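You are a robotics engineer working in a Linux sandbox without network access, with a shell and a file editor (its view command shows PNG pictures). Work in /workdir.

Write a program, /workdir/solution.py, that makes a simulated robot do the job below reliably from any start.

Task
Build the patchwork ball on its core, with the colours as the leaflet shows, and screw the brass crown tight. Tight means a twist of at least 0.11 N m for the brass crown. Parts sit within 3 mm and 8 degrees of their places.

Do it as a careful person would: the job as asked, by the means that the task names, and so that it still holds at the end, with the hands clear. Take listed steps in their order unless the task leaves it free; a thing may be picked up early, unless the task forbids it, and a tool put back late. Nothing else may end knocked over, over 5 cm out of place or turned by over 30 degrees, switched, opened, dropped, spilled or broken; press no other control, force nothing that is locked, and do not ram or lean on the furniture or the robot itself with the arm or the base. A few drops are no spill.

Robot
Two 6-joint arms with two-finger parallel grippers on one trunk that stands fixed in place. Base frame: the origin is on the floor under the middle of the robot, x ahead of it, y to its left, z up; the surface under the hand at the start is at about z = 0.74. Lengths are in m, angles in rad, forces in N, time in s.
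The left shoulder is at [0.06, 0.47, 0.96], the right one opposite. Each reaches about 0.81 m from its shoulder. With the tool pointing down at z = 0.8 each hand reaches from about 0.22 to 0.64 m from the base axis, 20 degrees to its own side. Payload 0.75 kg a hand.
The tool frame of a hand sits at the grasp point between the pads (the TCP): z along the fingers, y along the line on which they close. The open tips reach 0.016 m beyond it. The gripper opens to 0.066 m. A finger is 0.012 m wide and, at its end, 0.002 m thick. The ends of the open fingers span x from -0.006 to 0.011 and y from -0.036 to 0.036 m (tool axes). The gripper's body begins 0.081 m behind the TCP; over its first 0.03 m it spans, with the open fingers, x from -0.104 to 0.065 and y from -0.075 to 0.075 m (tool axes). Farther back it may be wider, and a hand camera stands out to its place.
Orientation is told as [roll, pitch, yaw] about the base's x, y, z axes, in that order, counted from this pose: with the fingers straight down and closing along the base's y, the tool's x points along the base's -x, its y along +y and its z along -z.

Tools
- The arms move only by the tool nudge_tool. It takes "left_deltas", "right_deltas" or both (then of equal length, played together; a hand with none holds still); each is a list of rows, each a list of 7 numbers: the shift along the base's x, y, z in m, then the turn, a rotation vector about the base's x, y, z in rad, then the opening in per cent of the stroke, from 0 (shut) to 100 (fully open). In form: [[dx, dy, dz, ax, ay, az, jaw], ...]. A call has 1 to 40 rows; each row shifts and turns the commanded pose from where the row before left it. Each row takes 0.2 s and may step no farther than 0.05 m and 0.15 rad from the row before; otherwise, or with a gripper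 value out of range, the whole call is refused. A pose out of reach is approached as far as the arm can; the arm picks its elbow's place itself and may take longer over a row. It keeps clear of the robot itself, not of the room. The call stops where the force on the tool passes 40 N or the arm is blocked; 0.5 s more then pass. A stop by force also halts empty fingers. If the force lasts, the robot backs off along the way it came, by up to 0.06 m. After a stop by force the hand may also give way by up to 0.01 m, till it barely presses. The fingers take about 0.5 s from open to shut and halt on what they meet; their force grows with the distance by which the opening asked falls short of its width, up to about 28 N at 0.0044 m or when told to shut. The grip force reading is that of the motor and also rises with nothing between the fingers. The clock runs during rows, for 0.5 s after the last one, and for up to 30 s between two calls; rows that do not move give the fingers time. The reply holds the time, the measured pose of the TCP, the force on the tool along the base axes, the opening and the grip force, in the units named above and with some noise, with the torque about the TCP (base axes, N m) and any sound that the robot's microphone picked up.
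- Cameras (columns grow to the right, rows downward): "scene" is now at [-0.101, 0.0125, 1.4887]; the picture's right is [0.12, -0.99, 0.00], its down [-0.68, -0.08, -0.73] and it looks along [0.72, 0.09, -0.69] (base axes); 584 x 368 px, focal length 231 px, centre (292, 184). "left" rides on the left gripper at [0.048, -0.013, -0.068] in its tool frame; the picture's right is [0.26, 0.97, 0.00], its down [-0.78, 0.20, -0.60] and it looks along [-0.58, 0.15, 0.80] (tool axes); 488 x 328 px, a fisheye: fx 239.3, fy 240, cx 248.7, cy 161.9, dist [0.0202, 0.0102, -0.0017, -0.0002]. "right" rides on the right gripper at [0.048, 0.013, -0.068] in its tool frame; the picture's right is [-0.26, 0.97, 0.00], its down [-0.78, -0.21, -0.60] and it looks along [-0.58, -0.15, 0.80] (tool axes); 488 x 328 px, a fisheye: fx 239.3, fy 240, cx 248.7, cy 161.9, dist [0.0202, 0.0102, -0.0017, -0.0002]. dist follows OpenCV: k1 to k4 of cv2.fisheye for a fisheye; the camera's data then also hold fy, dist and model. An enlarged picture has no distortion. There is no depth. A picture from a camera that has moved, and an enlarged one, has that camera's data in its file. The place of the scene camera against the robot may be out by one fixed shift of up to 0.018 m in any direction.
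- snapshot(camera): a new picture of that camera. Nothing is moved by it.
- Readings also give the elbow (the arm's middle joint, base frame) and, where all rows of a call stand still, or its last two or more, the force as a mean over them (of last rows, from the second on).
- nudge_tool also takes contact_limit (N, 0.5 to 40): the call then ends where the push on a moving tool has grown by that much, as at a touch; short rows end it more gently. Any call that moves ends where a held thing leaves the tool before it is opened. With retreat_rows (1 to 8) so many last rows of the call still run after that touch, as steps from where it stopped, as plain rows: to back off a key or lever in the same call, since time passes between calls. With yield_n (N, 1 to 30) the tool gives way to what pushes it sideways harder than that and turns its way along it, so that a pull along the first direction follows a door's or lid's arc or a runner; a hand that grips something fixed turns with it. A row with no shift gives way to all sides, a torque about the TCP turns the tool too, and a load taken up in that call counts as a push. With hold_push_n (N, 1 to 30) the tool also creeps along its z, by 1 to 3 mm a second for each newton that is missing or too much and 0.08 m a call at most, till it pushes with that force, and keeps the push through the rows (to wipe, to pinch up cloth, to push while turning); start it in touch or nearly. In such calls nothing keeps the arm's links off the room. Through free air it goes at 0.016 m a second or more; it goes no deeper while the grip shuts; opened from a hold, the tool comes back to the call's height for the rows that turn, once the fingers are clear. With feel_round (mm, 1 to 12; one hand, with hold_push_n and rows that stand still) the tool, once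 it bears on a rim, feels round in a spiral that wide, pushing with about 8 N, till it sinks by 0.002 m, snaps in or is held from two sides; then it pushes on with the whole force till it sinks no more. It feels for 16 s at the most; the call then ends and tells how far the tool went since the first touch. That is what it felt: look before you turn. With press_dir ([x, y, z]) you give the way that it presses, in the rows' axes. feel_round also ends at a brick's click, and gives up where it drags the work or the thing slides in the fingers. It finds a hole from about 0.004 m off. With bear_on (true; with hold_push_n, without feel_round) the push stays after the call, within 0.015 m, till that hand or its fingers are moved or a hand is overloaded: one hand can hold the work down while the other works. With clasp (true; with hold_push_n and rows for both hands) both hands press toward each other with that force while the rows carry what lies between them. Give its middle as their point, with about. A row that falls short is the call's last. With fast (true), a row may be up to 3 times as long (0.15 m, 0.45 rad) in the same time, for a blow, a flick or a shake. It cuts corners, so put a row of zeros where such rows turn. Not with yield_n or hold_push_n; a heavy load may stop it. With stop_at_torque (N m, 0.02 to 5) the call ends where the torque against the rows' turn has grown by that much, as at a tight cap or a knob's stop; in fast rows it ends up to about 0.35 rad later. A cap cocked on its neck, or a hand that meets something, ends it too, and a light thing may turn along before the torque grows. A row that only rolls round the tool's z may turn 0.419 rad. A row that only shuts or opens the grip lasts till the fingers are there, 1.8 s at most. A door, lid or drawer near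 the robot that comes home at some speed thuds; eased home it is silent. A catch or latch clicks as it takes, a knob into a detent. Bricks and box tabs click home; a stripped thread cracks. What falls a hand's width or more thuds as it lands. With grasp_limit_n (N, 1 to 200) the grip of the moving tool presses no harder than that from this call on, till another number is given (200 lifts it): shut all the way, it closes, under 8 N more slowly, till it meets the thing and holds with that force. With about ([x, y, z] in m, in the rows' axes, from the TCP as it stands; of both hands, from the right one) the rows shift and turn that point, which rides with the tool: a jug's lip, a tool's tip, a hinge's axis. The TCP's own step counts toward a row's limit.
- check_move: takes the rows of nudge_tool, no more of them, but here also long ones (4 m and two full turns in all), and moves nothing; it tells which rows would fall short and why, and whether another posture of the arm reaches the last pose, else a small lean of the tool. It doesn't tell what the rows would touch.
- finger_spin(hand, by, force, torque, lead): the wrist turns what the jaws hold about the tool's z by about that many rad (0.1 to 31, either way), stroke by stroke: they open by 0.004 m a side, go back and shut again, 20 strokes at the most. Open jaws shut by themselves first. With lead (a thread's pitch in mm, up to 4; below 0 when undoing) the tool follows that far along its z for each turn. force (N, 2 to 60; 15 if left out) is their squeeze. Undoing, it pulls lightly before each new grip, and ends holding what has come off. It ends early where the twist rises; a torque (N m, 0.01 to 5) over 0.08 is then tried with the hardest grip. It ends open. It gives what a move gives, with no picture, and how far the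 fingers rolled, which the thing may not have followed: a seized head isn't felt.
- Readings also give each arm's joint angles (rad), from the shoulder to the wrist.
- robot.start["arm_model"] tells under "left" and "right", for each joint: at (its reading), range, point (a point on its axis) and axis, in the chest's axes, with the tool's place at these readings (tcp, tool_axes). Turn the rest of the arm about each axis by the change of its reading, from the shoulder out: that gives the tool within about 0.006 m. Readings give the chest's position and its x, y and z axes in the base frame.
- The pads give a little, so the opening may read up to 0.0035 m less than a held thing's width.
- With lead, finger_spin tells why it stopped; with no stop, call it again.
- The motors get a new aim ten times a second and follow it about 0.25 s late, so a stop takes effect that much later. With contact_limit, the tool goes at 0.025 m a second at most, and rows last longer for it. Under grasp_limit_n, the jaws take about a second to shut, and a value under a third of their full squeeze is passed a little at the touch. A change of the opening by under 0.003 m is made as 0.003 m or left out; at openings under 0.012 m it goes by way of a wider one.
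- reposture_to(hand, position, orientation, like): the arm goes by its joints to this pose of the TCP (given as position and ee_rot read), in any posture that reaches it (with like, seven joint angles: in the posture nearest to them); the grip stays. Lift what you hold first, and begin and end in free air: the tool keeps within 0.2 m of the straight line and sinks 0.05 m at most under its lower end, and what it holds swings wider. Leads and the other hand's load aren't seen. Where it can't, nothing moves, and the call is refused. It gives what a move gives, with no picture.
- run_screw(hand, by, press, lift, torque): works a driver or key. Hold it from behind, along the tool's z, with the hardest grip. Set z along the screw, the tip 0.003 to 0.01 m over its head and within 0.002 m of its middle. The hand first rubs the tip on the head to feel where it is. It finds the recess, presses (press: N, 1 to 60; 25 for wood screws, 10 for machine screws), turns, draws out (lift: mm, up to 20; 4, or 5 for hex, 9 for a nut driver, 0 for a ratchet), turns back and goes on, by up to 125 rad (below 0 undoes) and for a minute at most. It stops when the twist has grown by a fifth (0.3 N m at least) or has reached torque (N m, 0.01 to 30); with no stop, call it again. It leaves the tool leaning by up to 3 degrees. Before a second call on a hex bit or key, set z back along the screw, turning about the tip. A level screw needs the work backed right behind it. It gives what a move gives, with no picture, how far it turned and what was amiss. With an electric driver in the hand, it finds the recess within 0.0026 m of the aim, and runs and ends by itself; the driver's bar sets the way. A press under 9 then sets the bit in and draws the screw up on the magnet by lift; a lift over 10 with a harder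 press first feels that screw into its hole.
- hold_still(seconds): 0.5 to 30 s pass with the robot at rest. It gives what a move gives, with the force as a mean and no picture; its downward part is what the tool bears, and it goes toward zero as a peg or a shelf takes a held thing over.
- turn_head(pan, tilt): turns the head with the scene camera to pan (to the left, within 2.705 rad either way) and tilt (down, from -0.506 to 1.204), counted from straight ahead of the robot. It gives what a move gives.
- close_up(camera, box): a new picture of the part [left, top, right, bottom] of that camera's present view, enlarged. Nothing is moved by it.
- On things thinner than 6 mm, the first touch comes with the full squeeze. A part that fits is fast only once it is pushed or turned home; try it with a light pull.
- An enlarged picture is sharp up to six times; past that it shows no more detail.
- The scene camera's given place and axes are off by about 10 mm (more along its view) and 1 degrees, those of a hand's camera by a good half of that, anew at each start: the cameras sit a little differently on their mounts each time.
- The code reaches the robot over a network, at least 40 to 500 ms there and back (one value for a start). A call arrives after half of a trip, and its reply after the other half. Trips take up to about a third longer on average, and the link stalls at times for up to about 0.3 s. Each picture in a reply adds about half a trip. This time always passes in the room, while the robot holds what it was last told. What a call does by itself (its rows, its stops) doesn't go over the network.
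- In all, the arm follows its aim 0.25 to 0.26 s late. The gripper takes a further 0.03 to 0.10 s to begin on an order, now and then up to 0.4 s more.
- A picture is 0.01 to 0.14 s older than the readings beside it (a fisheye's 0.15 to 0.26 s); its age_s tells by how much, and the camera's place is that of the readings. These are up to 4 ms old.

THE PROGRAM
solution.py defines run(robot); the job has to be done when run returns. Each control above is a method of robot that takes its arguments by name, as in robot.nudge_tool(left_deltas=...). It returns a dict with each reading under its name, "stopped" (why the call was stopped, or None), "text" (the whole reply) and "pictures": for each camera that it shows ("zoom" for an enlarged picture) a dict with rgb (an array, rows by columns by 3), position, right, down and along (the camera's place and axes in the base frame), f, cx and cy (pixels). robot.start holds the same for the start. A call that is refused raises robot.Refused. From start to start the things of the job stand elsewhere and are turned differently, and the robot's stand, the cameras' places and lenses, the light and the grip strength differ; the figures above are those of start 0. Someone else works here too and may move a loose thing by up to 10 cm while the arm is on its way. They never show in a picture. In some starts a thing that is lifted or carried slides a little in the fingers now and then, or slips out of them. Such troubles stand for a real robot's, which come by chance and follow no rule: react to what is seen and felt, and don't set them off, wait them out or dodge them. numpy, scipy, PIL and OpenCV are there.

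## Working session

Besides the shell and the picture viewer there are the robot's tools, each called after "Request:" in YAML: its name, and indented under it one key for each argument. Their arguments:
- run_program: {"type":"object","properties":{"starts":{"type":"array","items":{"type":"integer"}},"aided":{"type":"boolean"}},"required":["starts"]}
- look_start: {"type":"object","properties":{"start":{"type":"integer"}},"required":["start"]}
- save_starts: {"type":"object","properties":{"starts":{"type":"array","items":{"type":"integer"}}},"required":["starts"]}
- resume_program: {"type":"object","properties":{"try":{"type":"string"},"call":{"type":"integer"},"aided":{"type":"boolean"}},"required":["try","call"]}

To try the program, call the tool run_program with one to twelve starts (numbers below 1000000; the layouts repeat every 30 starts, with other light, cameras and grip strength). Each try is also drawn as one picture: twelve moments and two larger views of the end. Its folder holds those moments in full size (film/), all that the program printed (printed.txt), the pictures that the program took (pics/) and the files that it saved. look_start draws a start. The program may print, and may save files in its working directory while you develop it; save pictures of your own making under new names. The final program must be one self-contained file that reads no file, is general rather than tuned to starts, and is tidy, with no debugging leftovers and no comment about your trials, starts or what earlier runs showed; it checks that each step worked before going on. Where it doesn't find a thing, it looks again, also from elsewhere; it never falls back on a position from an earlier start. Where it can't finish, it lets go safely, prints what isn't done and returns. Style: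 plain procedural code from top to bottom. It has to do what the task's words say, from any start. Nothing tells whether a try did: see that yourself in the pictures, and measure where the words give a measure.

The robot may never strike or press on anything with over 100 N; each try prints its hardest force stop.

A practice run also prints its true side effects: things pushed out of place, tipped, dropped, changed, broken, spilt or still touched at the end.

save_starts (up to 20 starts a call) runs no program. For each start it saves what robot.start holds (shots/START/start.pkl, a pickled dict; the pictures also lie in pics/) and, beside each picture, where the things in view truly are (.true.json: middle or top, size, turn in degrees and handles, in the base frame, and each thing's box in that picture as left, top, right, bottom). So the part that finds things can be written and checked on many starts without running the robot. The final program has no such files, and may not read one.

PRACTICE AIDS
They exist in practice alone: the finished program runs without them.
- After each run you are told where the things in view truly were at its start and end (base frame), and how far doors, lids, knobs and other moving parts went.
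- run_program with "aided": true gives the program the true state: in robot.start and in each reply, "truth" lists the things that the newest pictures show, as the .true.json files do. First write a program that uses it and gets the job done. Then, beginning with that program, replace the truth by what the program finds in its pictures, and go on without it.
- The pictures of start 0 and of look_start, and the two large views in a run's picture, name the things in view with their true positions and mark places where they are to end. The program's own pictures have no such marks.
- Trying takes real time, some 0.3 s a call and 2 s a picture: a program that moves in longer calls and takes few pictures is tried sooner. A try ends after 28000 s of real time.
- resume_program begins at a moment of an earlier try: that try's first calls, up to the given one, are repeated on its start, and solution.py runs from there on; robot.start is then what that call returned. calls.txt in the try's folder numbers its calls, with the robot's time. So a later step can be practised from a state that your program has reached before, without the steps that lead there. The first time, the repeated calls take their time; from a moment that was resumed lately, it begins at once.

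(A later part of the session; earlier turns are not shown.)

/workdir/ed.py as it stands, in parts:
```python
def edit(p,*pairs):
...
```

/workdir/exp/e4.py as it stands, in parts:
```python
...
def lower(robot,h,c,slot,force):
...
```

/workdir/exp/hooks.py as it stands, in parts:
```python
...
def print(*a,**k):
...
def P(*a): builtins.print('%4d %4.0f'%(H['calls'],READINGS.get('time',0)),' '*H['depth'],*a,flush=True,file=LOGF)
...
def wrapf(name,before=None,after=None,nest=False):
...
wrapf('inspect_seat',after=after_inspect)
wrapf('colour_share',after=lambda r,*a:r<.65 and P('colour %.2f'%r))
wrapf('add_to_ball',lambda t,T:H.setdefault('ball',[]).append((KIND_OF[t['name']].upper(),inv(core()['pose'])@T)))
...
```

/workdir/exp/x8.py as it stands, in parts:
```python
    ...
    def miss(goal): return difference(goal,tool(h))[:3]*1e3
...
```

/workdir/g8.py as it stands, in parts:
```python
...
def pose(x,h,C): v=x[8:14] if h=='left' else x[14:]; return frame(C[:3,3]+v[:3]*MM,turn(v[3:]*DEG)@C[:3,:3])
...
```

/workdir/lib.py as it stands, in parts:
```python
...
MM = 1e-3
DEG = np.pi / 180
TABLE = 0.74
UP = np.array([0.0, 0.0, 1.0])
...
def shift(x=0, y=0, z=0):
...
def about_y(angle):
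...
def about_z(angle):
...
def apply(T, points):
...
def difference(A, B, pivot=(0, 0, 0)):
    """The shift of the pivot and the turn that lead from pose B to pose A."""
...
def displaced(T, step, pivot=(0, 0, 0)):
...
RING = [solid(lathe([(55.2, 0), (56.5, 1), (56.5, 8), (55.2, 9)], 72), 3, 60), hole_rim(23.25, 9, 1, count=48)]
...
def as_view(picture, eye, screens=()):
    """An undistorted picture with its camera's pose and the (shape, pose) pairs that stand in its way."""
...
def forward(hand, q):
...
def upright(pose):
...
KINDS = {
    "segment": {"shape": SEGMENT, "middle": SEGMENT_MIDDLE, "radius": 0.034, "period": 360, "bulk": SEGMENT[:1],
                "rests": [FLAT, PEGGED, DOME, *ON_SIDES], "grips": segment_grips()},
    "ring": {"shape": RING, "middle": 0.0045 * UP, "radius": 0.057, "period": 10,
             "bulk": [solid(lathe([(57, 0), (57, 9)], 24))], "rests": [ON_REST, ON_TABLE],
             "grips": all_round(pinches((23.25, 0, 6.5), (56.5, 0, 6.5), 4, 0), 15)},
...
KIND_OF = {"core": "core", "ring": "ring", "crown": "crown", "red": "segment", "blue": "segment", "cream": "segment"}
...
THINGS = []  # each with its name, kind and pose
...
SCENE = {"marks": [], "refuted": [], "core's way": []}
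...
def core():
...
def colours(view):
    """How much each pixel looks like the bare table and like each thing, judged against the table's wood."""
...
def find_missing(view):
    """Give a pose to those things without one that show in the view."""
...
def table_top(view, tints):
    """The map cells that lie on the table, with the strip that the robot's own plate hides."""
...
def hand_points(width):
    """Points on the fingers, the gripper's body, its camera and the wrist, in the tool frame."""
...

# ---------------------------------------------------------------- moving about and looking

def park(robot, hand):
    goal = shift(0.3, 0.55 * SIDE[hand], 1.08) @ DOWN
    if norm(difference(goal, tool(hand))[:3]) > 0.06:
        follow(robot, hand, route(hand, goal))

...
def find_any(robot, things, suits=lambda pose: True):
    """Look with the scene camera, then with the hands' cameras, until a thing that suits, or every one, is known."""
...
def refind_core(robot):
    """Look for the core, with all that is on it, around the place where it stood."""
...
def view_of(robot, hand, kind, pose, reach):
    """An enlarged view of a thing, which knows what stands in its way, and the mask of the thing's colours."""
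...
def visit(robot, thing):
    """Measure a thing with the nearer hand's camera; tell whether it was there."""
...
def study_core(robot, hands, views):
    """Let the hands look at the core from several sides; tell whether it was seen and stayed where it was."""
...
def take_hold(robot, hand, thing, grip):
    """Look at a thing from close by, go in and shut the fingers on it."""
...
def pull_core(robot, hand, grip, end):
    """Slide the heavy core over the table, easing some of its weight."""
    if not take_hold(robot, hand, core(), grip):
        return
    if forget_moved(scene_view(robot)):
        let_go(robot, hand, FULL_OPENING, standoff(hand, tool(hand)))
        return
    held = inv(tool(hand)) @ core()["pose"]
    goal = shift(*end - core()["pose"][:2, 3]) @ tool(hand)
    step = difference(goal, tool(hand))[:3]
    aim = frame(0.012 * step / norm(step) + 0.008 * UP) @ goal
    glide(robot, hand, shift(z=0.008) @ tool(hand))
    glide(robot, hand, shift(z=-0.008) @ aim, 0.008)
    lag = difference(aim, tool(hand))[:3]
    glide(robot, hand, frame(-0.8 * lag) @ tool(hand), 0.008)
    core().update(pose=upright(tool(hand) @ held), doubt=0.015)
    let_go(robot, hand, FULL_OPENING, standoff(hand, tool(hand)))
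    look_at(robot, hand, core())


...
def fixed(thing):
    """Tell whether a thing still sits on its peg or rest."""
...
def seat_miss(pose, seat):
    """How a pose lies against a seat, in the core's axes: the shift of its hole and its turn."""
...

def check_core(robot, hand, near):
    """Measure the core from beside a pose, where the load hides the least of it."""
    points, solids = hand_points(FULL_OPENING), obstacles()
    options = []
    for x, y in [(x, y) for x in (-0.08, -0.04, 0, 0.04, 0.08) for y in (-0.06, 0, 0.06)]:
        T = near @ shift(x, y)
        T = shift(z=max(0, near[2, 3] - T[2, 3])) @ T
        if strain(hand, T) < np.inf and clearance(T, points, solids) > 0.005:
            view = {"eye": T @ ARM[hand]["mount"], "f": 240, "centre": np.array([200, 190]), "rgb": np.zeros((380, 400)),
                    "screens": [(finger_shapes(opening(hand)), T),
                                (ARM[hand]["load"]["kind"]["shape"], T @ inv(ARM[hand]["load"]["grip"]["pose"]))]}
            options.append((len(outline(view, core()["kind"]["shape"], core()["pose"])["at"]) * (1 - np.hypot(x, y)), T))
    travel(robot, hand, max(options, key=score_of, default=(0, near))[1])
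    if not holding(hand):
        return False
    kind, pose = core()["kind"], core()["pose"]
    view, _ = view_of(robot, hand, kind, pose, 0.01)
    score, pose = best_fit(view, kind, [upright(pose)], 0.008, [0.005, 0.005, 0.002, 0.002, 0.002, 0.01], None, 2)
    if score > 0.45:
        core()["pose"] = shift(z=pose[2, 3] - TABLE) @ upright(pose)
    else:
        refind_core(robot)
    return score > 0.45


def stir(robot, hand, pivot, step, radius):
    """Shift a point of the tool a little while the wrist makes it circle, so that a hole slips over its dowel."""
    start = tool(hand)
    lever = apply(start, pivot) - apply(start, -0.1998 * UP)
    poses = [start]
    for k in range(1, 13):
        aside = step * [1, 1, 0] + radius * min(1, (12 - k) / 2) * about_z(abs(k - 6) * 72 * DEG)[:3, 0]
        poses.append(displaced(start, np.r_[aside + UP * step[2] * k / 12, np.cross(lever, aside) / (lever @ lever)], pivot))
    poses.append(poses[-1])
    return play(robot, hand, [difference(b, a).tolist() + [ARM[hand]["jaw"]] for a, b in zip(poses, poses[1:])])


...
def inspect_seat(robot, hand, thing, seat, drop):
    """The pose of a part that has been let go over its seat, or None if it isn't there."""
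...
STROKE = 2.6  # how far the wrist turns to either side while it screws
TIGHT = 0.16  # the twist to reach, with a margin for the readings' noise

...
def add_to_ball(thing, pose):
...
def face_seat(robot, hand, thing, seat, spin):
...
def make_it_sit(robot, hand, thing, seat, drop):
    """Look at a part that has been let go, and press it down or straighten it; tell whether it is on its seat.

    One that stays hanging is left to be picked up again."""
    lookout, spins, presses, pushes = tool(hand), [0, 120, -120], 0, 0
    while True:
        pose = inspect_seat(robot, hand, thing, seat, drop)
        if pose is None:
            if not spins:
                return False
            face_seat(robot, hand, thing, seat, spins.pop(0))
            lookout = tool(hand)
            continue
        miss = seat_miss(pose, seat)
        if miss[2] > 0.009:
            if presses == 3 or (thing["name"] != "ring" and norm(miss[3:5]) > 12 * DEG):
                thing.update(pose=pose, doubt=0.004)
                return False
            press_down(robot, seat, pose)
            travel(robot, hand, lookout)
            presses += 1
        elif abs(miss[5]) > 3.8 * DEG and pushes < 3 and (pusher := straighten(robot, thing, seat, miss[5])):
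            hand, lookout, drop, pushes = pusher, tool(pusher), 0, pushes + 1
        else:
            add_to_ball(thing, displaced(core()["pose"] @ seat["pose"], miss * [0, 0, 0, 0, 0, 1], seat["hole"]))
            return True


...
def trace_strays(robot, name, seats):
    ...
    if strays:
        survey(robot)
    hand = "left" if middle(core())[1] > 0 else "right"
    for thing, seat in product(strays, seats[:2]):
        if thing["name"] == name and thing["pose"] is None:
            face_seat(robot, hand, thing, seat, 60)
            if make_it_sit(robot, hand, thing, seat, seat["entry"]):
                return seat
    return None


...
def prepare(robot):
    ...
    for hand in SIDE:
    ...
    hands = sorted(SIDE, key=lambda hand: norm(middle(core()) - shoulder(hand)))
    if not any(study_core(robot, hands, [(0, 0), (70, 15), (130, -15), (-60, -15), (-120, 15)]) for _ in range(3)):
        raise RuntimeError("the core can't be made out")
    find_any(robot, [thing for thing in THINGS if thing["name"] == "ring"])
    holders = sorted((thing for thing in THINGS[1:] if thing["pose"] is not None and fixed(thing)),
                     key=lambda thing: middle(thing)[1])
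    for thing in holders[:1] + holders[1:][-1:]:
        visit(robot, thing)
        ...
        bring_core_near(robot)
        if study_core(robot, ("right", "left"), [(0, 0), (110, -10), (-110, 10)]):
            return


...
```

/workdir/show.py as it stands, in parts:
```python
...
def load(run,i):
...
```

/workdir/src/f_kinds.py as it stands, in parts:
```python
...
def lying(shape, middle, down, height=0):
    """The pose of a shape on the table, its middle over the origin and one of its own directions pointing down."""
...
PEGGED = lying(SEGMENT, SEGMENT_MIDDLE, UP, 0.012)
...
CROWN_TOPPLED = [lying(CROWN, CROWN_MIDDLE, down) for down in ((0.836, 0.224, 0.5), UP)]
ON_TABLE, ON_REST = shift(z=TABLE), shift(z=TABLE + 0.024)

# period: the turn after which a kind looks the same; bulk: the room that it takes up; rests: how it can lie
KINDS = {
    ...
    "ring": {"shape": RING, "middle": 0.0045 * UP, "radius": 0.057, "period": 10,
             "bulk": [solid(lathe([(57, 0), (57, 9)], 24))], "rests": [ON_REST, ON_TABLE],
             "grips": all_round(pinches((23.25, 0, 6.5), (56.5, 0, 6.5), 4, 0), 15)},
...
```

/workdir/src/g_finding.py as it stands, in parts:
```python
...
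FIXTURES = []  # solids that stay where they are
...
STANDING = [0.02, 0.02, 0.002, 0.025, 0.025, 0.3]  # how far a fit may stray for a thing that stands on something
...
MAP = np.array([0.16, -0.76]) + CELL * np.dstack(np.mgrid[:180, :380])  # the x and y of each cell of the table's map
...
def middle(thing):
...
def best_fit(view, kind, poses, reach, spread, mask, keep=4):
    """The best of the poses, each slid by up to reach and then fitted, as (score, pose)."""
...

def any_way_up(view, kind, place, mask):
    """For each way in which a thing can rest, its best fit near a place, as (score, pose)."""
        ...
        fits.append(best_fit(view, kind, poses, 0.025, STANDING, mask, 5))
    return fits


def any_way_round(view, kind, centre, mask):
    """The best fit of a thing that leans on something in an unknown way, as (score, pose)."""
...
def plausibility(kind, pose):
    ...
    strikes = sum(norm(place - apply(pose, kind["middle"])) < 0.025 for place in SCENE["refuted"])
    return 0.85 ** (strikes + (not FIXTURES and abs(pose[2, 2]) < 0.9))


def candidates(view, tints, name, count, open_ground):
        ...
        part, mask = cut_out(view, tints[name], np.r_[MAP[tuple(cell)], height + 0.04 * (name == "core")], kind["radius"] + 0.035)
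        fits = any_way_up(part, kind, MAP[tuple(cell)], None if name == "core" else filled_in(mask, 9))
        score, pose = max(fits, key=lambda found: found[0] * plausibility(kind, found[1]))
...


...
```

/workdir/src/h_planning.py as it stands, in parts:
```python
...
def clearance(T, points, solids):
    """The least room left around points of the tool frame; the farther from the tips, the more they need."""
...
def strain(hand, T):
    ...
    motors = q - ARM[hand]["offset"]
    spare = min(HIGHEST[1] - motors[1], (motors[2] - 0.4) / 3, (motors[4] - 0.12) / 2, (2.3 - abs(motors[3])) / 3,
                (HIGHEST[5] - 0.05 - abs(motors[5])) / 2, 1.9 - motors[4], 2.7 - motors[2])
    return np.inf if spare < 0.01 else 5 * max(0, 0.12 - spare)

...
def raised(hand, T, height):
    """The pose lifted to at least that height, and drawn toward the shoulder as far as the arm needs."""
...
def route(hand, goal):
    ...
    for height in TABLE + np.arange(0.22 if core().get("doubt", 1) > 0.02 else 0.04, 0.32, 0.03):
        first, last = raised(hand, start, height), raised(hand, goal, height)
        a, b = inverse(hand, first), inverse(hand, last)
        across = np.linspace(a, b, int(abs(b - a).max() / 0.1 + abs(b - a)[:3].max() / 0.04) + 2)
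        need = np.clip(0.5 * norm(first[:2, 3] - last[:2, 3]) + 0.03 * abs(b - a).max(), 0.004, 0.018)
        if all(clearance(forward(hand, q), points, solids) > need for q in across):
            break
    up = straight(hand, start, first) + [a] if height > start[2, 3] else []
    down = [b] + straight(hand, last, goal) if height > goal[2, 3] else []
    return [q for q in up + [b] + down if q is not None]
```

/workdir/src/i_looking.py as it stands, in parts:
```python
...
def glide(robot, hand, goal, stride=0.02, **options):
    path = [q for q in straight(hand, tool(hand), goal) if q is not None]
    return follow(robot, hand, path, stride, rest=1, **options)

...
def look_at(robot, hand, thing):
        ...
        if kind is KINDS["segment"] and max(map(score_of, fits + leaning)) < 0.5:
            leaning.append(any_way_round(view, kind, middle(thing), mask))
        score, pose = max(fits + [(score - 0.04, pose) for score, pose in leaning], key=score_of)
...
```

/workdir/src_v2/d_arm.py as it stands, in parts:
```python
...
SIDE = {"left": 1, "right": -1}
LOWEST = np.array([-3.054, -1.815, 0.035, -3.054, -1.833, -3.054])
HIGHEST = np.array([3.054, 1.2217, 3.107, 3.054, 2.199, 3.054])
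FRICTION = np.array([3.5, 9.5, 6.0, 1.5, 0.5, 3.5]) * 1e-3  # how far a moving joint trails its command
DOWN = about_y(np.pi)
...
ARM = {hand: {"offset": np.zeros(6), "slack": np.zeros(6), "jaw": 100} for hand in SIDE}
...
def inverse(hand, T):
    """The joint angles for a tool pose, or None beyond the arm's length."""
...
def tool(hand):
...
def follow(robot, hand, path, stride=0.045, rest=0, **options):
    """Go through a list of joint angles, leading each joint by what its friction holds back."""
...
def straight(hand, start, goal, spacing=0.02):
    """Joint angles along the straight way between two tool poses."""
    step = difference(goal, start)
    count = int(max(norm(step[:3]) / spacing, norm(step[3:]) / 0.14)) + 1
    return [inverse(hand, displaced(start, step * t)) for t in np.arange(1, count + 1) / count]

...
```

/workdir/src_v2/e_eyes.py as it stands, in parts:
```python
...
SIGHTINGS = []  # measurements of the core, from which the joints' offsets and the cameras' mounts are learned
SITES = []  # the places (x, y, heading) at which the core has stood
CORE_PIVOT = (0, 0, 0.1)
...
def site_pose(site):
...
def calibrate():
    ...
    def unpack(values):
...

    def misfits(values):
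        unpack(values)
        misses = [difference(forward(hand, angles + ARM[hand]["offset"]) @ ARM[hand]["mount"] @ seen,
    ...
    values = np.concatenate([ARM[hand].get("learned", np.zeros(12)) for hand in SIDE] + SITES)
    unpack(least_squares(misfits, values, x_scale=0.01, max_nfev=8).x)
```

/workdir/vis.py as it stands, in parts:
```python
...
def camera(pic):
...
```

```bash
cd /workdir && python3 show.py 060_start113 "[28,83,84,86]" 4 0.8; grep "sight_core\|calib" runs/060_start113/log.txt | head -12 | cut -c1-150;  cat runs/05[7-9]*/log.txt runs/060*/log.txt | grep "sight_core" | awk '{for(i=1;i<=NF;i++) if($i ~ /^n9$/) s=$(i+1); n++; if (s<0.57) f++} END {print n, f}'
```

```text
  20   35  #1 sight_core n9 0.72 [ 8.9 18.5 -1.5] [ 2.5 -2.4 -0.9] err [ 7.4  2.1 -1.5] lean 14
  22   38  #2 sight_core n9 0.38 [ 25.6 -11.9   8. ] [ 0.7  3.1 -1.8] err [-69.5  20.3   8. ] lean 21
  37   48  calib False [ 0.  -0.  -0.  -0.2  0.  -0. ] [-0. -0. -0. -0. -0.  0.] [505.9  64.4  33. ] [0.602, 0.032, 0.81]
  46   58  #6 sight_core n9 0.73 [ 3.3 16.2 -0.7] [ 2.5 -2.4 -1.1] err [ 5.  -1.7 -0.7] lean 30
  48   61  #7 sight_core n9 0.74 [0.1 2.2 0.4] [ 0.1 -0.1  0.1] err [-6.2 -9.5  0.4] lean 28
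  50   64  #8 sight_core n9 0.73 [-0.3 -0.5  0.1] [ 0.   0.1 -0.2] err [ -8.1 -12.    0.1] lean 28
  52   70  #9 sight_core n9 0.72 [-0.2  0.2  0.2] [ 0.1 -0.1  0.1] err [ -8.2 -11.6   0.2] lean 29
  54   74  #10 sight_core n9 0.73 [-0.  -0.2 -0.2] [-0.   0.1 -0.1] err [ -8.2 -11.9  -0.2] lean 28
  57   84  #11 sight_core n9 0.70 [14.6  2.  -8.7] [-5.3 -2.6  4. ] err [ 5.6 -7.9 -8.8] lean 29
  59   87  #12 sight_core n9 0.71 [  8.3   5.5 -14.8] [-4.7 -2.3  4.3] err [ -0.6  -4.6 -14.9] lean 34
  61   90  #13 sight_core n9 0.48 [15.5  3.6 -6. ] [-3.2 -1.1 -7.5] err [ 7.2 -7.  -6. ] lean 32
  71  106  #15 sight_core n9 0.51 [14.1  6.8 -2.8] [-2.3 -1.5  4.5] err [ 5.5 -4.1 -2.8] lean 33
463 10
```

View /workdir/pics/a.png

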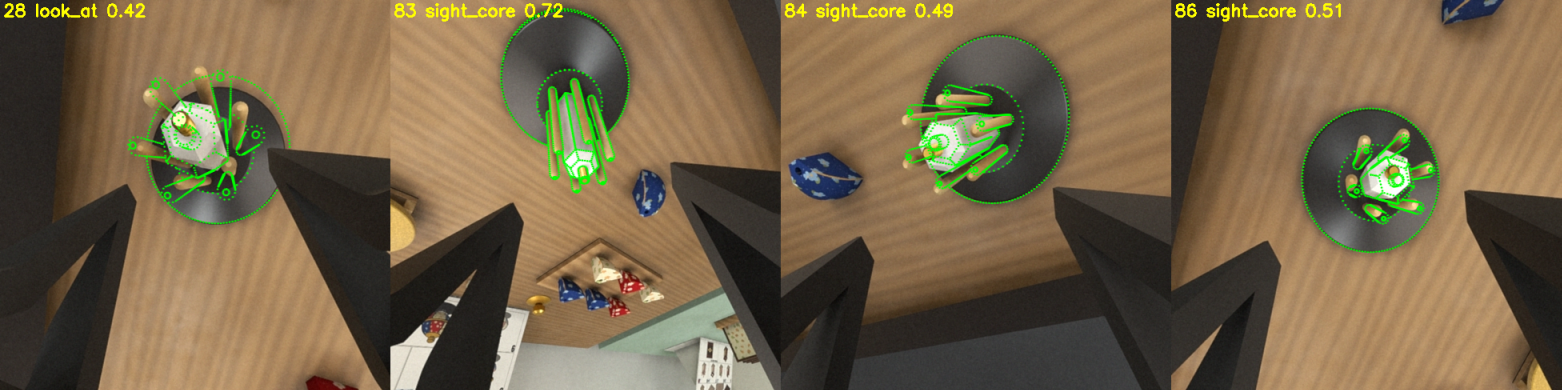

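```bash
cd /workdir && for s in 102 115; do grep -v "colour 0\." runs/060_start$s/log.txt | grep -B9 -A6 -m1 "out of reach" | cut -c1-260; echo; done
```

```text
 367  692    any way ['0.21', '0.14', '0.19', '0.23', '0.22', '0.17']
 367  692    any round 0.21
 375  699  found [('blue', [342, -181]), ('blue', 'MISSING')]
 377  710  #63 INSPECT None | TRUE blue  r 34 az 0 z 57 yaw 0 tilt 179
 379  716  #64 INSPECT None | TRUE blue  r 34 az 0 z 57 yaw 0 tilt 179
 381  722  #65 INSPECT None | TRUE blue  r 34 az 0 z 57 yaw 0 tilt 179
 383  732  #66 INSPECT None | TRUE blue  r 34 az 0 z 57 yaw 0 tilt 179
 383  732  TAKE blue right at [ 342.6 -181.1  753.7] lean 36 cost 0.2 q [ 1.1  0.7  1.8 -0.7  1.  -1.4]
 386  746   #67 look_at n3 0.66 [1.1 0.9 1.6] [ 0.9 -1.3  0.1] err [-3.5  1.3  0.1] lean 36
 388  748   !! nudge_tool [('right hand out of reach, approached as far as the arm can', "row 1 (row 1: the arm would meet the robot's body; short by 0.008 m and 0.0 rad)")]
 388  749   settle [ 18.2 -17.8 -34.7] 0 [ 18.2 -17.8 -34.7] 0.3
 390  751  grip False w 63.3/46.4
 390  751  TAKE blue right at [ 343.6 -180.1  755.3] lean 36 cost 0.2 q [ 1.1  0.7  1.8 -0.7  1.  -1.4]
 392  753   #68 look_at n3 0.65 [ 0.2 -0.   0.5] [ 0.1 -0.1 -0. ] err [-3.3  1.3  0.6] lean 36
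 394  755   !! nudge_tool [('right hand out of reach, approached as far as the arm can', "row 1 (row 1: the arm would meet the robot's body; short by 0.006 m and 0.0 rad)")]
 394  756   settle [ 18.6 -16.8 -34.4] 0 [ 18.6 -16.8 -34.4] 0.4

 370  708    #77 look_at n3 0.63 [-8.9  5.3  0.4] [-0.4 -0.4 -0.6] err [3.9 0.7 2. ] lean 17
 374  714    settle [ 1.2  1.  -3.3] 2 [-0.5  0.8 -1.4] 0.3
 376  717   grip True w 45.6/46.4
 378  719   #78 look_in_hand n1 0.67 [-0.8  0.2  0.7] [-0.5 -0.1 -0.6] err [3.9 0.5 2.1] lean 17
 378  719   SET DOWN
 383  729    #79 look_at n3 0.44 [-18.3  -6.7  -3.2] [0.1 0.4 8.7] err [-10.1  -6.1   2.6] lean 44
 383  729    any way ['0.24', '0.12', '0.67', '0.27', '0.28', '0.23']
 383  729  TAKE cream left at [341.7 190.7 756.1] lean 35 cost 0.2 q [-1.1  0.6  1.8  0.7  1.   1.4]
 385  738   #80 look_at n3 0.65 [1.5 0.4 1.2] [ 0.1 -1.9 -1. ] err [ 4.3 -0.6  2. ] lean 35
 386  738   !! nudge_tool [('left hand out of reach, approached as far as the arm can', "row 2 (row 2: the arm would meet the robot's body; short by 0.01 m and 0.017 rad)")]
 387  740   !! nudge_tool [('left hand out of reach, approached as far as the arm can', "row 1 (row 1: the arm would meet the robot's body; short by 0.008 m and 0.0 rad)")]
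 387  740   settle [ 22.6  19.  -39.6] 0 [ 22.6  19.  -39.6] 1.3
 389  743  grip False w 45.6/46.4
 389  743  TAKE cream left at [343.3 191.1 757.3] lean 28 cost 0.2 q [-1.1  0.6  1.8  0.6  1.   1.6]
 391  744   #81 look_at n3 0.66 [0.3 0.1 0. ] [ 0.1 -0.  -0.2] err [ 4.6 -0.5  2. ] lean 28
 393  749   settle [ 0.7  0.4 -0.1] 0 [ 0.7  0.4 -0.1] 0.2
```

```bash
cd /workdir && grep -v "colour 0\.\|look_in_hand\|stirred" runs/060_start102/log.txt | awk '$1>=396 && $1<=420' | cut -c1-170; cat > t12.py <<'E'
from lib import *
np.set_printoptions(precision=3,suppress=True)
for h,q in (('right',[1.1,.7,1.8,-.7,1.,-1.4]),('left',[-1.1,.6,1.8,.7,1.,1.4]),('left',[-1.1,.6,1.8,.6,1.,1.6])):
    T=forward(h,np.array(q)); P=apply(T,hand_points(.066)); i=P[:,0].argmin()
    print(T[:3,3],'wrist',apply(T,(0,0,-.2)),'minx',P[i],hand_points(.066)[i], 'body min',P[120:192][P[120:192,0].argmin()])
E
python3 t12.py; grep -l "robot's body" runs/*/log.txt | wc -l;  grep -l "robot's body" runs/*/log.txt | tail
```

```text
 396  758  grip False w 63.3/46.4
 396  758  TAKE blue right at [ 343.8 -180.2  755.8] lean 41 cost 0.3 q [ 1.1  0.7  1.8 -0.8  1.   1.9]
 398  766   #69 look_at n3 0.63 [-0.6  0.3 -0.4] [ 0.1  0.1 -0.7] err [-3.9  1.5  0.1] lean 40
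 400  770   settle [ 0.9  0.5 -0.7] 0 [ 0.9  0.5 -0.7] 0.4
 402  772  grip True w 45.1/45.6
 404  774  THREAD
 406  780   #71 check_core n1 0.67 [ 0.8 -1.7  1.1] [ 0.  -0.2  0.2] err [-2.9 -0.2  1.1] lean 15
 417  803   #74 check_core n1 0.66 [-0.3  1.   1.4] [ 0.1 -0.2  0.1] err [-2.9  0.9  1.4] lean 16
[ 0.329 -0.181  0.747] wrist [ 0.25  -0.097  0.911] minx [ 0.176 -0.198  0.818] [-0.104  0.075 -0.111] body min [ 0.187 -0.21   0.793]
[0.338 0.163 0.786] wrist [0.251 0.095 0.953] minx [0.181 0.187 0.848] [-0.104 -0.075 -0.111] body min [0.194 0.197 0.823]
[0.322 0.164 0.779] wrist [0.251 0.095 0.953] minx [0.178 0.198 0.862] [-0.104 -0.075 -0.111] body min [0.189 0.209 0.836]
2
runs/060_start102/log.txt
runs/060_start115/log.txt
```

```bash
cd /workdir && F='colour 0\.\|settle\|look_in_hand\|stirred\|check_core'; grep -v "$F" runs/060_start98/log.txt | grep "=====\|INJECT\|threaded\|INSPECT\|PRESS\|grip False\|!!" | awk '$1>540' | cut -c1-150 | head -70
```

```text
 546 1208  threaded (180, 50)
 549 1211  #109 INSPECT [-0.  -1.2  1.9  0.1 -1.9  0.6] | TRUE red b r 34 az 0 z 57 yaw -1 tilt 180
 549 1211  ===== fit_part red
 552 1223  grip False w 45.5/46.4
 562 1242  #111 INSPECT [-0.4 -0.3 -0.3 -1.  -0.8 -8.3] | TRUE red b r 33 az -5 z 57 yaw -11 tilt 180
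 565 1253   #112 INSPECT [-0.4 -0.1  1.4 -0.1 -1.2 -9.1] | TRUE red b r 33 az -5 z 57 yaw -11 tilt 180
 577 1271  #113 INSPECT [-1.1  1.   0.8  1.7 -0.1  0.2] | TRUE red b r 33 az -1 z 57 yaw -2 tilt 180
 577 1271  ===== fit_part blue
 613 1363  threaded (60, 11)
 615 1369  INJECT HOOK 20
 618 1372  #122 INSPECT [ -0.1  -0.1  83.1 -19.6  12.9  -0.3] | TRUE blue  r 40 az -1 z 135 yaw 0 tilt 157
 642 1426  threaded (60, 11)
 645 1429  #128 INSPECT [-0.9  1.   0.3 -1.   0.2  3.6] | TRUE blue  r 34 az 2 z 57 yaw 3 tilt 179
 645 1429  ===== fit_part blue
 657 1455  threaded None
 683 1518  threaded (-120, 53)
 686 1521  #139 INSPECT [1.2 0.2 2.4 0.6 0.3 1. ] | TRUE blue  r 33 az -0 z 57 yaw 1 tilt 180
 686 1521  ===== fit_part cream
 710 1579  threaded (120, 10)
 713 1582  #145 INSPECT [-0.7  0.3  1.7 -0.9 -0.9  0.7] | TRUE cream r 33 az -0 z 57 yaw 0 tilt 179
 713 1582  ===== fit_part cream
 738 1651  threaded (-60, 56)
 741 1654  #151 INSPECT [ 0.   0.4  4.8 -1.   0.1  0.1] | TRUE cream r 33 az -0 z 57 yaw 0 tilt 180
 741 1654  ===== fit_part ring
 773 1729  threaded (30, 41)
 776 1733  #160 INSPECT [-0.5  0.6 -1.7  0.4 -0.2  0. ] | TRUE gold  r 1 az 21 z 83 yaw 6 tilt 0
 776 1733  ===== fit_part blue
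 793 1765  threaded (0, 33)
 796 1769  #166 INSPECT [-1.3  0.3  2.5 -0.8  0.3  0.2] | TRUE blue  r 33 az 2 z 109 yaw 0 tilt 0
 796 1769  ===== fit_part blue
 799 1782   grip False w 44.5/44.6
 809 1795    !! nudge_tool [('stopped', 'stopped in row 25 (left hand): the held thing left the tool; the commanded pose is now the measured one')]
 837 1864  threaded (180, 27)
 840 1867  #175 INSPECT [ 1.8 -0.4  3.6 -0.4  0.  -0.3] | TRUE blue  r 32 az -0 z 109 yaw 1 tilt 0
 840 1867  ===== fit_part cream
 850 1888  threaded None
 876 1939  threaded (60, 27)
 879 1942  #184 INSPECT [-1.  -0.3  2.4 -0.3  0.1 -0.8] | TRUE cream r 32 az -1 z 109 yaw -1 tilt 0
 879 1942  ===== fit_part cream
 911 2015  threaded (-120, 24)
 914 2018  #193 INSPECT [ 0.   0.2  3.5  0.4 -0.6 -0.8] | TRUE cream r 32 az -1 z 109 yaw 0 tilt 0
 914 2018  ===== fit_part red
 936 2067  threaded (120, 34)
 939 2070  #199 INSPECT [ 0.7 -1.8  0.6 -0.2 -0.2  1.6] | TRUE red b r 33 az -1 z 109 yaw 0 tilt 0
 939 2070  ===== fit_part red
 949 2093   INJECT DROP at [ 378.1 -182.4  848.9]
 950 2093   !! nudge_tool [('heard', 'thud')]
 952 2102  threaded None
 972 2137  threaded None
 996 2190  threaded (-60, 31)
 998 2194  INJECT HOOK 20
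1001 2196  #212 INSPECT [ 0.  -0.3  0.7  0.1 -0.3 -0.6] | TRUE red b r 33 az 1 z 109 yaw 0 tilt 0
1041 2295  threaded (0, 7)
1111 2510  !! nudge_tool [('stopped', 'stopped in row 36 (left hand): the torque grew by the amount asked; the commanded pose is now the measured one'
```

```bash
cd /workdir && cat > solution.py <<'E'
def run(robot):
    s=robot.start
    for k in ('time','right_position','right_ee_rot','right_joint angles'): print(k,s.get(k))
    print(s['text'][:900])
E
```

```text
(no output)
```

Request:
resume_program:
  try: "060_start96"
  call: 444

```text
start 96: the program ran to its end; ended at 770 s after 0 calls; force stops 0; side effects: ball red3 is still touched; picture: runs/061_start96/film.png
truly, at the start (base frame, m): ball core stand middle [0.652, 0.102, 0.81], turned 84.0 degrees; red ball segment middle [0.411, 0.303, 0.773], turned -156.0 degrees; blue ball segment middle [0.526, 0.266, 0.773], turned -156.0 degrees; cream ball segment middle [0.379, 0.376, 0.773], turned -156.0 degrees; red ball segment middle [0.461, 0.412, 0.773], turned -156.0 degrees; blue ball segment middle [0.494, 0.339, 0.773], turned -156.0 degrees; cream ball segment middle [0.444, 0.23, 0.773], turned -156.0 degrees; blue ball segment middle [0.346, 0.004, 0.761], turned 88.0 degrees; cream ball segment middle [0.567, -0.359, 0.761], turned 128.0 degrees; red ball segment middle [0.365, -0.087, 0.761], turned 166.0 degrees; blue ball segment middle [0.571, -0.037, 0.761], turned -73.0 degrees; cream ball segment middle [0.456, -0.023, 0.761], turned 72.0 degrees; red ball segment middle [0.521, -0.148, 0.761], turned -33.0 degrees; gold braid ring middle [0.638, -0.154, 0.768], turned -82.0 degrees; brass crown middle [0.667, 0.35, 0.756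], turned 4.0 degrees; segment peg board middle [0.465, 0.327, 0.757], turned -66.0 degrees
truly, at the end (base frame, m): ball core stand middle [0.296, 0.005, 0.81], turned 92.0 degrees; red ball segment middle [0.324, 0.023, 0.797], turned 32.0 degrees; blue ball segment middle [0.523, 0.268, 0.773], turned -156.0 degrees; cream ball segment middle [0.376, 0.378, 0.773], turned -156.0 degrees; red ball segment middle [0.269, -0.014, 0.797], turned -141.0 degrees; blue ball segment middle [0.491, 0.341, 0.773], turned -156.0 degrees; cream ball segment middle [0.441, 0.232, 0.773], turned -157.0 degrees; blue ball segment middle [0.365, -0.205, 0.761], turned -179.0 degrees; cream ball segment middle [0.567, -0.359, 0.761], turned 128.0 degrees; red ball segment middle [0.425, -0.301, 0.761], turned -179.0 degrees; blue ball segment middle [0.571, -0.037, 0.761], turned -73.0 degrees; cream ball segment middle [0.456, -0.023, 0.761], turned 72.0 degrees; red ball segment middle [0.463, -0.417, 0.937], turned -178.0 degrees; gold braid ring middle [0.638, -0.154, 0.768], turned -82.0 degrees; brass crown middle [0.667, 0.35, 0.756], turned 4.0 degrees; ring rest middle [0.638, -0.154, 0.752], turned -82.0 degrees
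time 770.1
right_position [0.4392, -0.4271, 0.9563]
right_ee_rot [-0.407, 0.197, 2.737]
right_joint angles [-0.049, -0.052, 0.0, 2.059, 0.421, 0.852, -3.06]
time: 770.1
left_position: [0.2983, 0.5574, 1.084]
left_ee_rot: [0.047, 0.021, 0.021]
left_wrist_force: [0.3, 0.8, 0.6]
left_torque: [-0.01, 0.0, -0.01]
left_gripper_width: 0.0659
left_gripper_force: 0.1
left_joint angles: [-0.312, -0.342, 0.0, 1.843, -0.051, 1.648, -0.297]
left_elbow: [0.0179, 0.456, 1.263]
right_position: [0.4392, -0.4271, 0.9563]
right_ee_rot: [-0.407, 0.197, 2.737]
right_wrist_force: [9.6, 0.5, -0.1]
right_torque: [0.1, 0.14, -0.09]
right_gripper_width: 0.0457
right_gripper_force: 20.7
right_joint angles: [-0.049, -0.052, 0.0, 2.059, 0.421, 0.852, -3.06]
right_elbow: [0.103, -0.4721, 1.263]
right hand out of reach, approached as far as the arm can: row 17 (row 17: joint 6 at its end (1 is at the shoulder); short by 0.028 m and 0.017 rad)
right joints allow a turn about the tool's z of: [6.109, 0.0]
chest position: [0.0001, -0.0001, 0.9599]
chest axes: [[1.0, 0.0, 0.0
```

```bash
cd /workdir && cp -r src src_v3 && cat > e1.py <<'E'
from ed import edit
edit('src/e_eyes.py',
(('    def misfits(values):\n        unpack(values)','max_nfev=8).x)'),
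'''    def misses(values):
        unpack(values)
        return np.array([difference(forward(hand, angles + ARM[hand]["offset"]) @ ARM[hand]["mount"] @ seen,
                                    site_pose(SITES[site]), CORE_PIVOT) / ([0.4 * MM] * 3 + [0.15 * DEG] * 3)
                         for hand, angles, seen, site in SIGHTINGS]).reshape(-1, 6)

    def misfits(values, trust):
        return np.r_[(trust * misses(values)).ravel(),
                     values[:24] / np.tile([2.5 * DEG] * 6 + [1.5 * MM] * 3 + [0.5 * DEG] * 3, 2)]

    values, trust = np.concatenate([ARM[hand].get("learned", np.zeros(12)) for hand in SIDE] + SITES), 1
    for _ in range(4):
        values = least_squares(misfits, values, x_scale=0.01, max_nfev=4, args=(trust,)).x
        trust = (1 + (misses(values) ** 2).sum(1, keepdims=True) / 50) ** -0.25'''))
edit('src/d_arm.py',
('''    """Joint angles along the straight way between two tool poses."""''','''    """Joint angles along the straight way from one tool pose to another; the wrist rolls no farther than it can."""'''),
('''    return [inverse(hand, displaced(start, step * t)) for t in np.arange(1, count + 1) / count]''',
'''    path = [inverse(hand, displaced(start, step * t)) for t in np.arange(count + 1) / count]
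    path, offset = np.array([q for q in path if q is not None]), ARM[hand]["offset"][5]
    path[:, 5] = offset + np.clip(np.unwrap(path[:, 5]) - offset, 0.03 - ROLL_LIMIT, ROLL_LIMIT - 0.03)
    return list(path)'''),
('''LOWEST = np.array([-3.054, -1.815, 0.035, -3.054, -1.833, -3.054])
HIGHEST = np.array([3.054, 1.2217, 3.107, 3.054, 2.199, 3.054])
''','''SHOULDER_LIMIT, ROLL_LIMIT = 1.2217, 3.054
'''))
edit('src/h_planning.py',
('HIGHEST[1] - motors[1]','SHOULDER_LIMIT - motors[1]'),('(HIGHEST[5] - 0.05','(ROLL_LIMIT - 0.05'),
(('        first, last = raised(hand, start, height)','if q is not None]'),
'''        first, last = raised(hand, start, height), raised(hand, goal, height)
        up, down = straight(hand, start, first), straight(hand, goal, last)
        swing = abs(down[-1] - up[-1])
        across = np.linspace(up[-1], down[-1], int(swing.max() / 0.1 + swing[:3].max() / 0.04) + 2)
        need = np.clip(0.5 * norm(first[:2, 3] - last[:2, 3]) + 0.03 * swing.max(), 0.004, 0.018)
        if all(clearance(forward(hand, q), points, solids) > need for q in across):
            break
    return (up[1:] if height > start[2, 3] else []) + (down[::-1] if height > goal[2, 3] else down[:1])'''))
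edit('src/i_looking.py',
('''    path = [q for q in straight(hand, tool(hand), goal) if q is not None]
    return follow(robot, hand, path, stride, rest=1, **options)''',
'''    return follow(robot, hand, straight(hand, tool(hand), goal)[1:], stride, rest=1, **options)'''),
('''            leaning.append(any_way_round(view, kind, middle(thing), mask))''',
'''            leaning += [any_way_round(view, kind, centre, mask) for _, centre in levels(view, middle(thing))]'''))
edit('src/f_kinds.py',
('''ON_TABLE, ON_REST = shift(z=TABLE), shift(z=TABLE + 0.024)
''','''ON_TABLE, ON_REST = shift(z=TABLE), shift(z=TABLE + 0.024)
RING_LEANING = [lying(RING, 0.0045 * UP, about_y(tilt * DEG)[:3, :3] @ -UP) for tilt in (14, 28)]
'''),('"rests": [ON_REST, ON_TABLE],','"rests": [ON_REST, ON_TABLE, *RING_LEANING],'))
edit('src/g_finding.py',
(('def any_way_up(','    return fits'),
'''def levels(view, centre):
    """The heights of the table and of the low fixtures by a point, each with the point raised so far toward the camera."""
    heights, sight = [0], view["eye"][:3, 3] - centre
    for part in FIXTURES:
        top = part["corners"][:, 2].max() - TABLE
        if top < 0.03 and (part["planes"] @ np.r_[centre[:2], TABLE, 1]).max() < 0.04:
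            heights.append(top)
    return [(height, centre + sight * height / sight[2]) for height in heights]


def any_way_up(view, kind, centre, mask):
    """For each way in which a thing can rest, its best fit near a point, as (score, pose)."""
    fits = []
    for (height, place), rest in product(levels(view, centre), kind["rests"]):
        period = kind["period"] if abs(rest[2, 2]) > 0.98 else 360
        poses = [shift(*place[:2], height) @ about_z(angle * DEG) @ rest for angle in range(0, period, 10)]
        if not (height and (rest is PEGGED or rest is ON_REST)):
            fits.append(best_fit(view, kind, poses, 0.025, STANDING, mask, 5))
    return fits'''),
('abs(pose[2, 2]) < 0.9))','abs(pose[2, 2]) < 0.98))'),
('fits = any_way_up(part, kind, MAP[tuple(cell)], None','fits = any_way_up(part, kind, np.r_[MAP[tuple(cell)], height], None'))
E
python3 e1.py && grep -n "LOWEST\|HIGHEST" src/*.py exp/hooks.py mock.py; python3 build.py && ls runs/060_start102 | tr '\n' ' '; cat t11.py | head -30; cat ed.py
```

```text
calls.txt film film.png log log.txt pics printed.txt solution.py state1.pkl state2.pkl state3.pkl state4.pkl state5.pkl state6.pkl state7.pkl state8.pkl state9.pkl survey11.pkl survey13.pkl survey293.pkl survey303.pkl survey313.pkl survey329.pkl survey331.pkl survey333.pkl survey335.pkl survey337.pkl survey340.pkl survey342.pkl survey344.pkl survey346.pkl survey354.pkl survey375.pkl survey489.pkl survey766.pkl survey768.pkl survey770.pkl survey772.pkl survey774.pkl survey777.pkl survey779.pkl survey781.pkl survey783.pkl survey791.pkl from mock import *; import pickle,glob,collections
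rng=np.random.default_rng(0); st=collections.defaultdict(list); C={}
real=lib.colours
lib.colours=lambda v:C['t']
for d in sorted(glob.glob('runs/055_*')+glob.glob('runs/059_*')):
    f=sorted(glob.glob(d+'/survey*.pkl'),key=lambda p:int(p.split('survey')[1][:-4]))[0]
    v,tr=pickle.load(open(f,'rb')); v['screens']=[]; C['t']=real(v)
    st1=pickle.load(open(d+'/state1.pkl','rb')); v['eye']=st1[5]['eye']
    P=[pose_of(t) for t in tr if pose_of(t)]
    for t in st1[3][1:]:
        n,T=t['name'],t['pose']; k=KINDS[KIND_OF[n]]
        if T is None or min(norm(apply(T,k['middle'])-apply(Q,k['middle'])) for m,Q in P if m==n)>.025: continue
        f=lambda T:(colour_share(v,'wood',k['shape'],T),colour_share(v,n,k['shape'],T))
        st[n].append(f(shift(*rng.normal(0,.002,2))@T))
        for _ in range(2):
            E=shift(*rng.normal(0,.08,2))@T; c=apply(E,k['middle'])
            if all(norm((c-apply(Q,KINDS[KIND_OF[m]]['middle']))[:2])>.09 for m,Q in P) and .25<c[0]<.7 and abs(c[1])<.4: st['empty '+n].append(f(E))
for n in sorted(st): a=np.array(st[n]); print(n,len(a),np.percentile(a[:,0],[0,5,50,95,100]),np.percentile(a[:,1],[0,5,50,95,100]),'gone',((a[:,0]>.9)&(a[:,1]<.1)).sum())
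def edit(p,*pairs):
    p='/workdir/'+p; s=open(p).read()
    for a,b in pairs:
        if isinstance(a,tuple):
            i=s.index(a[0]); j=s.index(a[1],i) if a[1] else len(s); s=s[:i]+b+s[j:]
        else:
            assert s.count(a)==1,(p,a,s.count(a)); s=s.replace(a,b)
    open(p,'w').write(s)
```

```bash
cd /workdir && cat > e2.py <<'E'
from ed import edit
edit('src/e_eyes.py',('** -0.25max_nfev=8).x)','** -0.25'))
edit('src/h_planning.py',('down[:1])if q is not None]','down[:1])'))
edit('src/g_finding.py',('    return fits    return fits','    return fits'))
edit('src/j_handling.py',
('''    if not take_hold(robot, hand, core(), grip):
        return
''','''    if not take_hold(robot, hand, core(), grip):
        study_core(robot, [hand], FEW_VIEWS)
        return
'''),
(('    kind, pose = core()["kind"], core()["pose"]\n    view, _ = view_of(robot, hand, kind, pose, 0.01)','\n\ndef stir('),
'''    if measure_core(robot, hand):
        return True
    refind_core(robot)
    return False
'''),
('''def check_core(robot, hand, near):''','''def measure_core(robot, hand):
    """Correct the core's place from where the hand stands; tell whether it was made out."""
    kind, pose = core()["kind"], core()["pose"]
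    view, _ = view_of(robot, hand, kind, pose, 0.01)
    poses = [upright(pose) @ about_z(angle * DEG) for angle in (0, -7, 7)]
    score, pose = best_fit(view, kind, poses, 0.008, [0.005, 0.005, 0.002, 0.002, 0.002, 0.01], None, 3)
    if score > 0.45:
        core()["pose"] = shift(z=pose[2, 3] - TABLE) @ upright(pose)
    return score > 0.45


def check_core(robot, hand, near):'''))
edit('src/i_looking.py',('''# ---------------------------------------------------------------- moving about and looking
''','''# ---------------------------------------------------------------- moving about and looking

MANY_VIEWS = [(0, 0), (70, 15), (130, -15), (-60, -15), (-120, 15)]  # the hand's spin and roll, in degrees
FEW_VIEWS = [(0, 0), (110, -10), (-110, 10)]

'''))
edit('src/k_job.py',
('[(0, 0), (70, 15), (130, -15), (-60, -15), (-120, 15)]','MANY_VIEWS'),('[(0, 0), (110, -10), (-110, 10)]','FEW_VIEWS'),
('''        pose = inspect_seat(robot, hand, thing, seat, drop)
        if pose is None:
''','''        pose = inspect_seat(robot, hand, thing, seat, drop)
        if (pose is None or any(abs(seat_miss(pose, seat)) > WELL_SEATED)) and measure_core(robot, hand):
            pose = inspect_seat(robot, hand, thing, seat, drop)
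        if pose is None:
'''),
('miss[2] > 0.009:','miss[2] > WELL_SEATED[2]:'),('abs(miss[5]) > 3.8 * DEG','abs(miss[5]) > WELL_SEATED[5]'),
('''TIGHT = 0.16''','''WELL_SEATED = np.array([0.003, 0.003, 0.009, 5 * DEG, 5 * DEG, 3.8 * DEG])  # how far off its seat a part may seem
TIGHT = 0.16'''),
('''    hand = "left" if middle(core())[1] > 0 else "right"
    for thing, seat in product(strays, seats[:2]):
        if thing["name"] == name and thing["pose"] is None:
            face_seat(robot, hand, thing, seat, 60)
            if make_it_sit(robot, hand, thing, seat, seat["entry"]):
                return seat
    return None''','''    strays = [thing for thing in strays if thing["name"] == name and thing["pose"] is None]
    if strays and any(visit(robot, core()) for _ in range(2)):
        hand = "left" if middle(core())[1] > 0 else "right"
        for seat in seats[:2]:
            face_seat(robot, hand, strays[0], seat, 60)
            if make_it_sit(robot, hand, strays[0], seat, seat["entry"]):
                return seat
    return None'''))
E
python3 e2.py && python3 build.py && cat > t13.py <<'E'
from lib import *; import lib,pickle,glob,sys,time
np.set_printoptions(precision=3,suppress=True)
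for run,k,name in (('060_start102',9,'blue'),('060_start115',11,'cream'),('060_start117',7,'ring')):
    st=pickle.load(open(f'runs/{run}/state{k}.pkl','rb')); FIXTURES[:]=st[4]; SCENE.update(st[5]); SCENE['refuted']=[]
    fs=sorted(glob.glob(f'runs/{run}/survey*.pkl'),key=lambda p:int(p.split('survey')[1][:-4]))[-10:]
    for f in fs:
        THINGS[:]=[dict(t,kind=KINDS[KIND_OF[t['name']]]) for t in st[3]]
        for n,T in st[6]: add_to_ball({'name':'red','kind':KINDS[n.lower()]},core()['pose']@T)
        v,tr=pickle.load(open(f,'rb')); v=as_view({'rgb':v['rgb'],'f':v['f'],'cx':v['centre'][0]+.5,'cy':v['centre'][1]+.5},v['eye'])
        ts=[t for t in THINGS if t['name']==name]; t=ts[0] if len(ts)==1 else None
        cand=[x for x in tr if name in x['name'].replace('gold braid','') and 'rest' not in x['name']]
        if t is None: t=next((t for t in ts if t['pose'] is None),ts[0])
        t['pose']=None; t0=time.time(); find_missing(v)
        print(run,f[-8:],None if t['pose'] is None else (middle(t),t['pose'][2,:3]),'%.1fs'%(time.time()-t0))
    print([(x['centre'],x['tilt']) for x in cand])
E
OMP_NUM_THREADS=1 python3 t13.py
```

```text
060_start102 y766.pkl (array([0.441, 0.123, 0.769]), array([-0.819, -0.077, -0.568])) 2.4s
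060_start102 y768.pkl (array([0.445, 0.123, 0.767]), array([-0.822, -0.065, -0.566])) 0.9s
060_start102 y770.pkl None 0.0s
060_start102 y772.pkl None 0.0s
060_start102 y774.pkl None 0.0s
060_start102 y777.pkl None 0.9s
060_start102 y779.pkl None 0.5s
060_start102 y781.pkl None 0.0s
060_start102 y783.pkl None 0.0s
060_start102 y791.pkl (array([0.441, 0.123, 0.769]), array([-0.821, -0.077, -0.565])) 2.5s
[([0.453, 0.12, 0.765], 126), ([0.301, 0.031, 0.797], 179), ([0.276, -0.03, 0.797], 179), ([0.321, 0.006, 0.849], 0)]
060_start115 y562.pkl (array([ 0.558, -0.435,  0.781]), array([ 0.012, -0.007,  1.   ])) 2.9s
060_start115 y564.pkl None 2.8s
060_start115 y566.pkl None 1.9s
060_start115 y568.pkl None 0.9s
060_start115 y570.pkl None 1.0s
060_start115 y573.pkl None 2.4s
060_start115 y575.pkl None 2.4s
060_start115 y577.pkl (array([ 0.557, -0.436,  0.78 ]), array([ 0.014, -0.013,  1.   ])) 2.3s
060_start115 y579.pkl None 1.9s
060_start115 y587.pkl (array([ 0.558, -0.435,  0.781]), array([ 0.012, -0.007,  1.   ])) 3.0s
[([0.258, 0.016, 0.797], 179), ([0.318, -0.01, 0.797], 179), ([0.552, -0.436, 0.785], 0), ([0.292, -0.03, 0.849], 0), ([0.53, 0.735, 0.815], 3)]
060_start117 y453.pkl (array([ 0.436, -0.037,  0.77 ]), array([ 0.465, -0.   ,  0.885])) 1.1s
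060_start117 y455.pkl (array([ 0.441, -0.039,  0.772]), array([0.475, 0.008, 0.88 ])) 0.4s
060_start117 y457.pkl None 0.6s
060_start117 y459.pkl None 0.2s
060_start117 y461.pkl None 0.2s
060_start117 y464.pkl None 0.2s
060_start117 y466.pkl None 0.0s
060_start117 y468.pkl None 0.2s
060_start117 y470.pkl None 0.2s
060_start117 y478.pkl (array([ 0.437, -0.037,  0.77 ]), array([ 0.465, -0.   ,  0.885])) 1.1s
[([0.44, -0.037, 0.77], 28)]
```

```bash
cd /workdir && cat > e3.py <<'E'
from ed import edit
edit('src/k_job.py',
('''    find_any(robot, [thing for thing in THINGS if thing["name"] == "ring"])
    holders = sorted((thing for thing in THINGS[1:] if thing["pose"] is not None and fixed(thing)),
                     key=lambda thing: middle(thing)[1])
''','''    ring, = find_any(robot, [thing for thing in THINGS if thing["name"] == "ring"])
    holders = sorted((thing for thing in THINGS[1:] if thing is ring or (thing["pose"] is not None and fixed(thing))),
                     key=lambda thing: middle(thing)[1])
'''))
edit('exp/hooks.py',("wrapf('colour_share',after=lambda r,*a:r<.65 and P('colour %.2f'%r))","wrapf('colour_share',after=lambda r,v,n,*a:r<.65 and n!='wood' and P('colour %.2f'%r))"))
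E
python3 e3.py && python3 build.py && cat > t14.py <<'E'
from lib import *; import lib,pickle,glob,sys,time
np.set_printoptions(precision=3,suppress=True)
for d in sorted(glob.glob('runs/060_*'))[:8]:
    f=sorted(glob.glob(d+'/survey*.pkl'),key=lambda p:int(p.split('survey')[1][:-4]))[0]
    v,tr=pickle.load(open(f,'rb')); v=as_view({'rgb':v['rgb'],'f':v['f'],'cx':v['centre'][0]+.5,'cy':v['centre'][1]+.5},v['eye'])
    SCENE['table']=table_top(v,colours(v)); SCENE['eye']=v['eye']
    THINGS[:]=[{"name": name, "kind": KINDS[KIND_OF[name]], "pose": None} for name in ["core","ring"]]
    find_missing(v); t=THINGS[1]; print(d,middle(t),t['pose'][2,2].round(3))
E
OMP_NUM_THREADS=1 python3 t14.py & (OMP_NUM_THREADS=1 timeout 200 python3 mock.py "[3]" 2>&1 | tail -5 | cut -c1-300); wait; python3 build.py exp/hooks.py exp/x0.py
```

```text
3 14s (creR0) pullR24>41,-7 pullR24>29,0 | redL14/12 redL0/48 bluL14/12 bluL0/48 creL14/12 creL14/12 (rinR45) rinR0/39 bluL0/27 (bluR50*) bluR0/27 creR0/27 creR0/27 redR0/33 redL25/33 (croL45) croL40/5
runs/060_start100 [ 0.612 -0.149  0.746] 1.0
runs/060_start102 [ 0.664 -0.344  0.745] 1.0
runs/060_start105 [ 0.645 -0.125  0.77 ] 0.999
runs/060_start109 [ 0.64  -0.112  0.746] 1.0
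runs/060_start113 [ 0.576 -0.103  0.769] 0.999
runs/060_start115 [ 0.625 -0.416  0.769] 1.0
runs/060_start117 [ 0.573 -0.16   0.745] 1.0
runs/060_start119 [ 0.667 -0.134  0.746] 1.0
```

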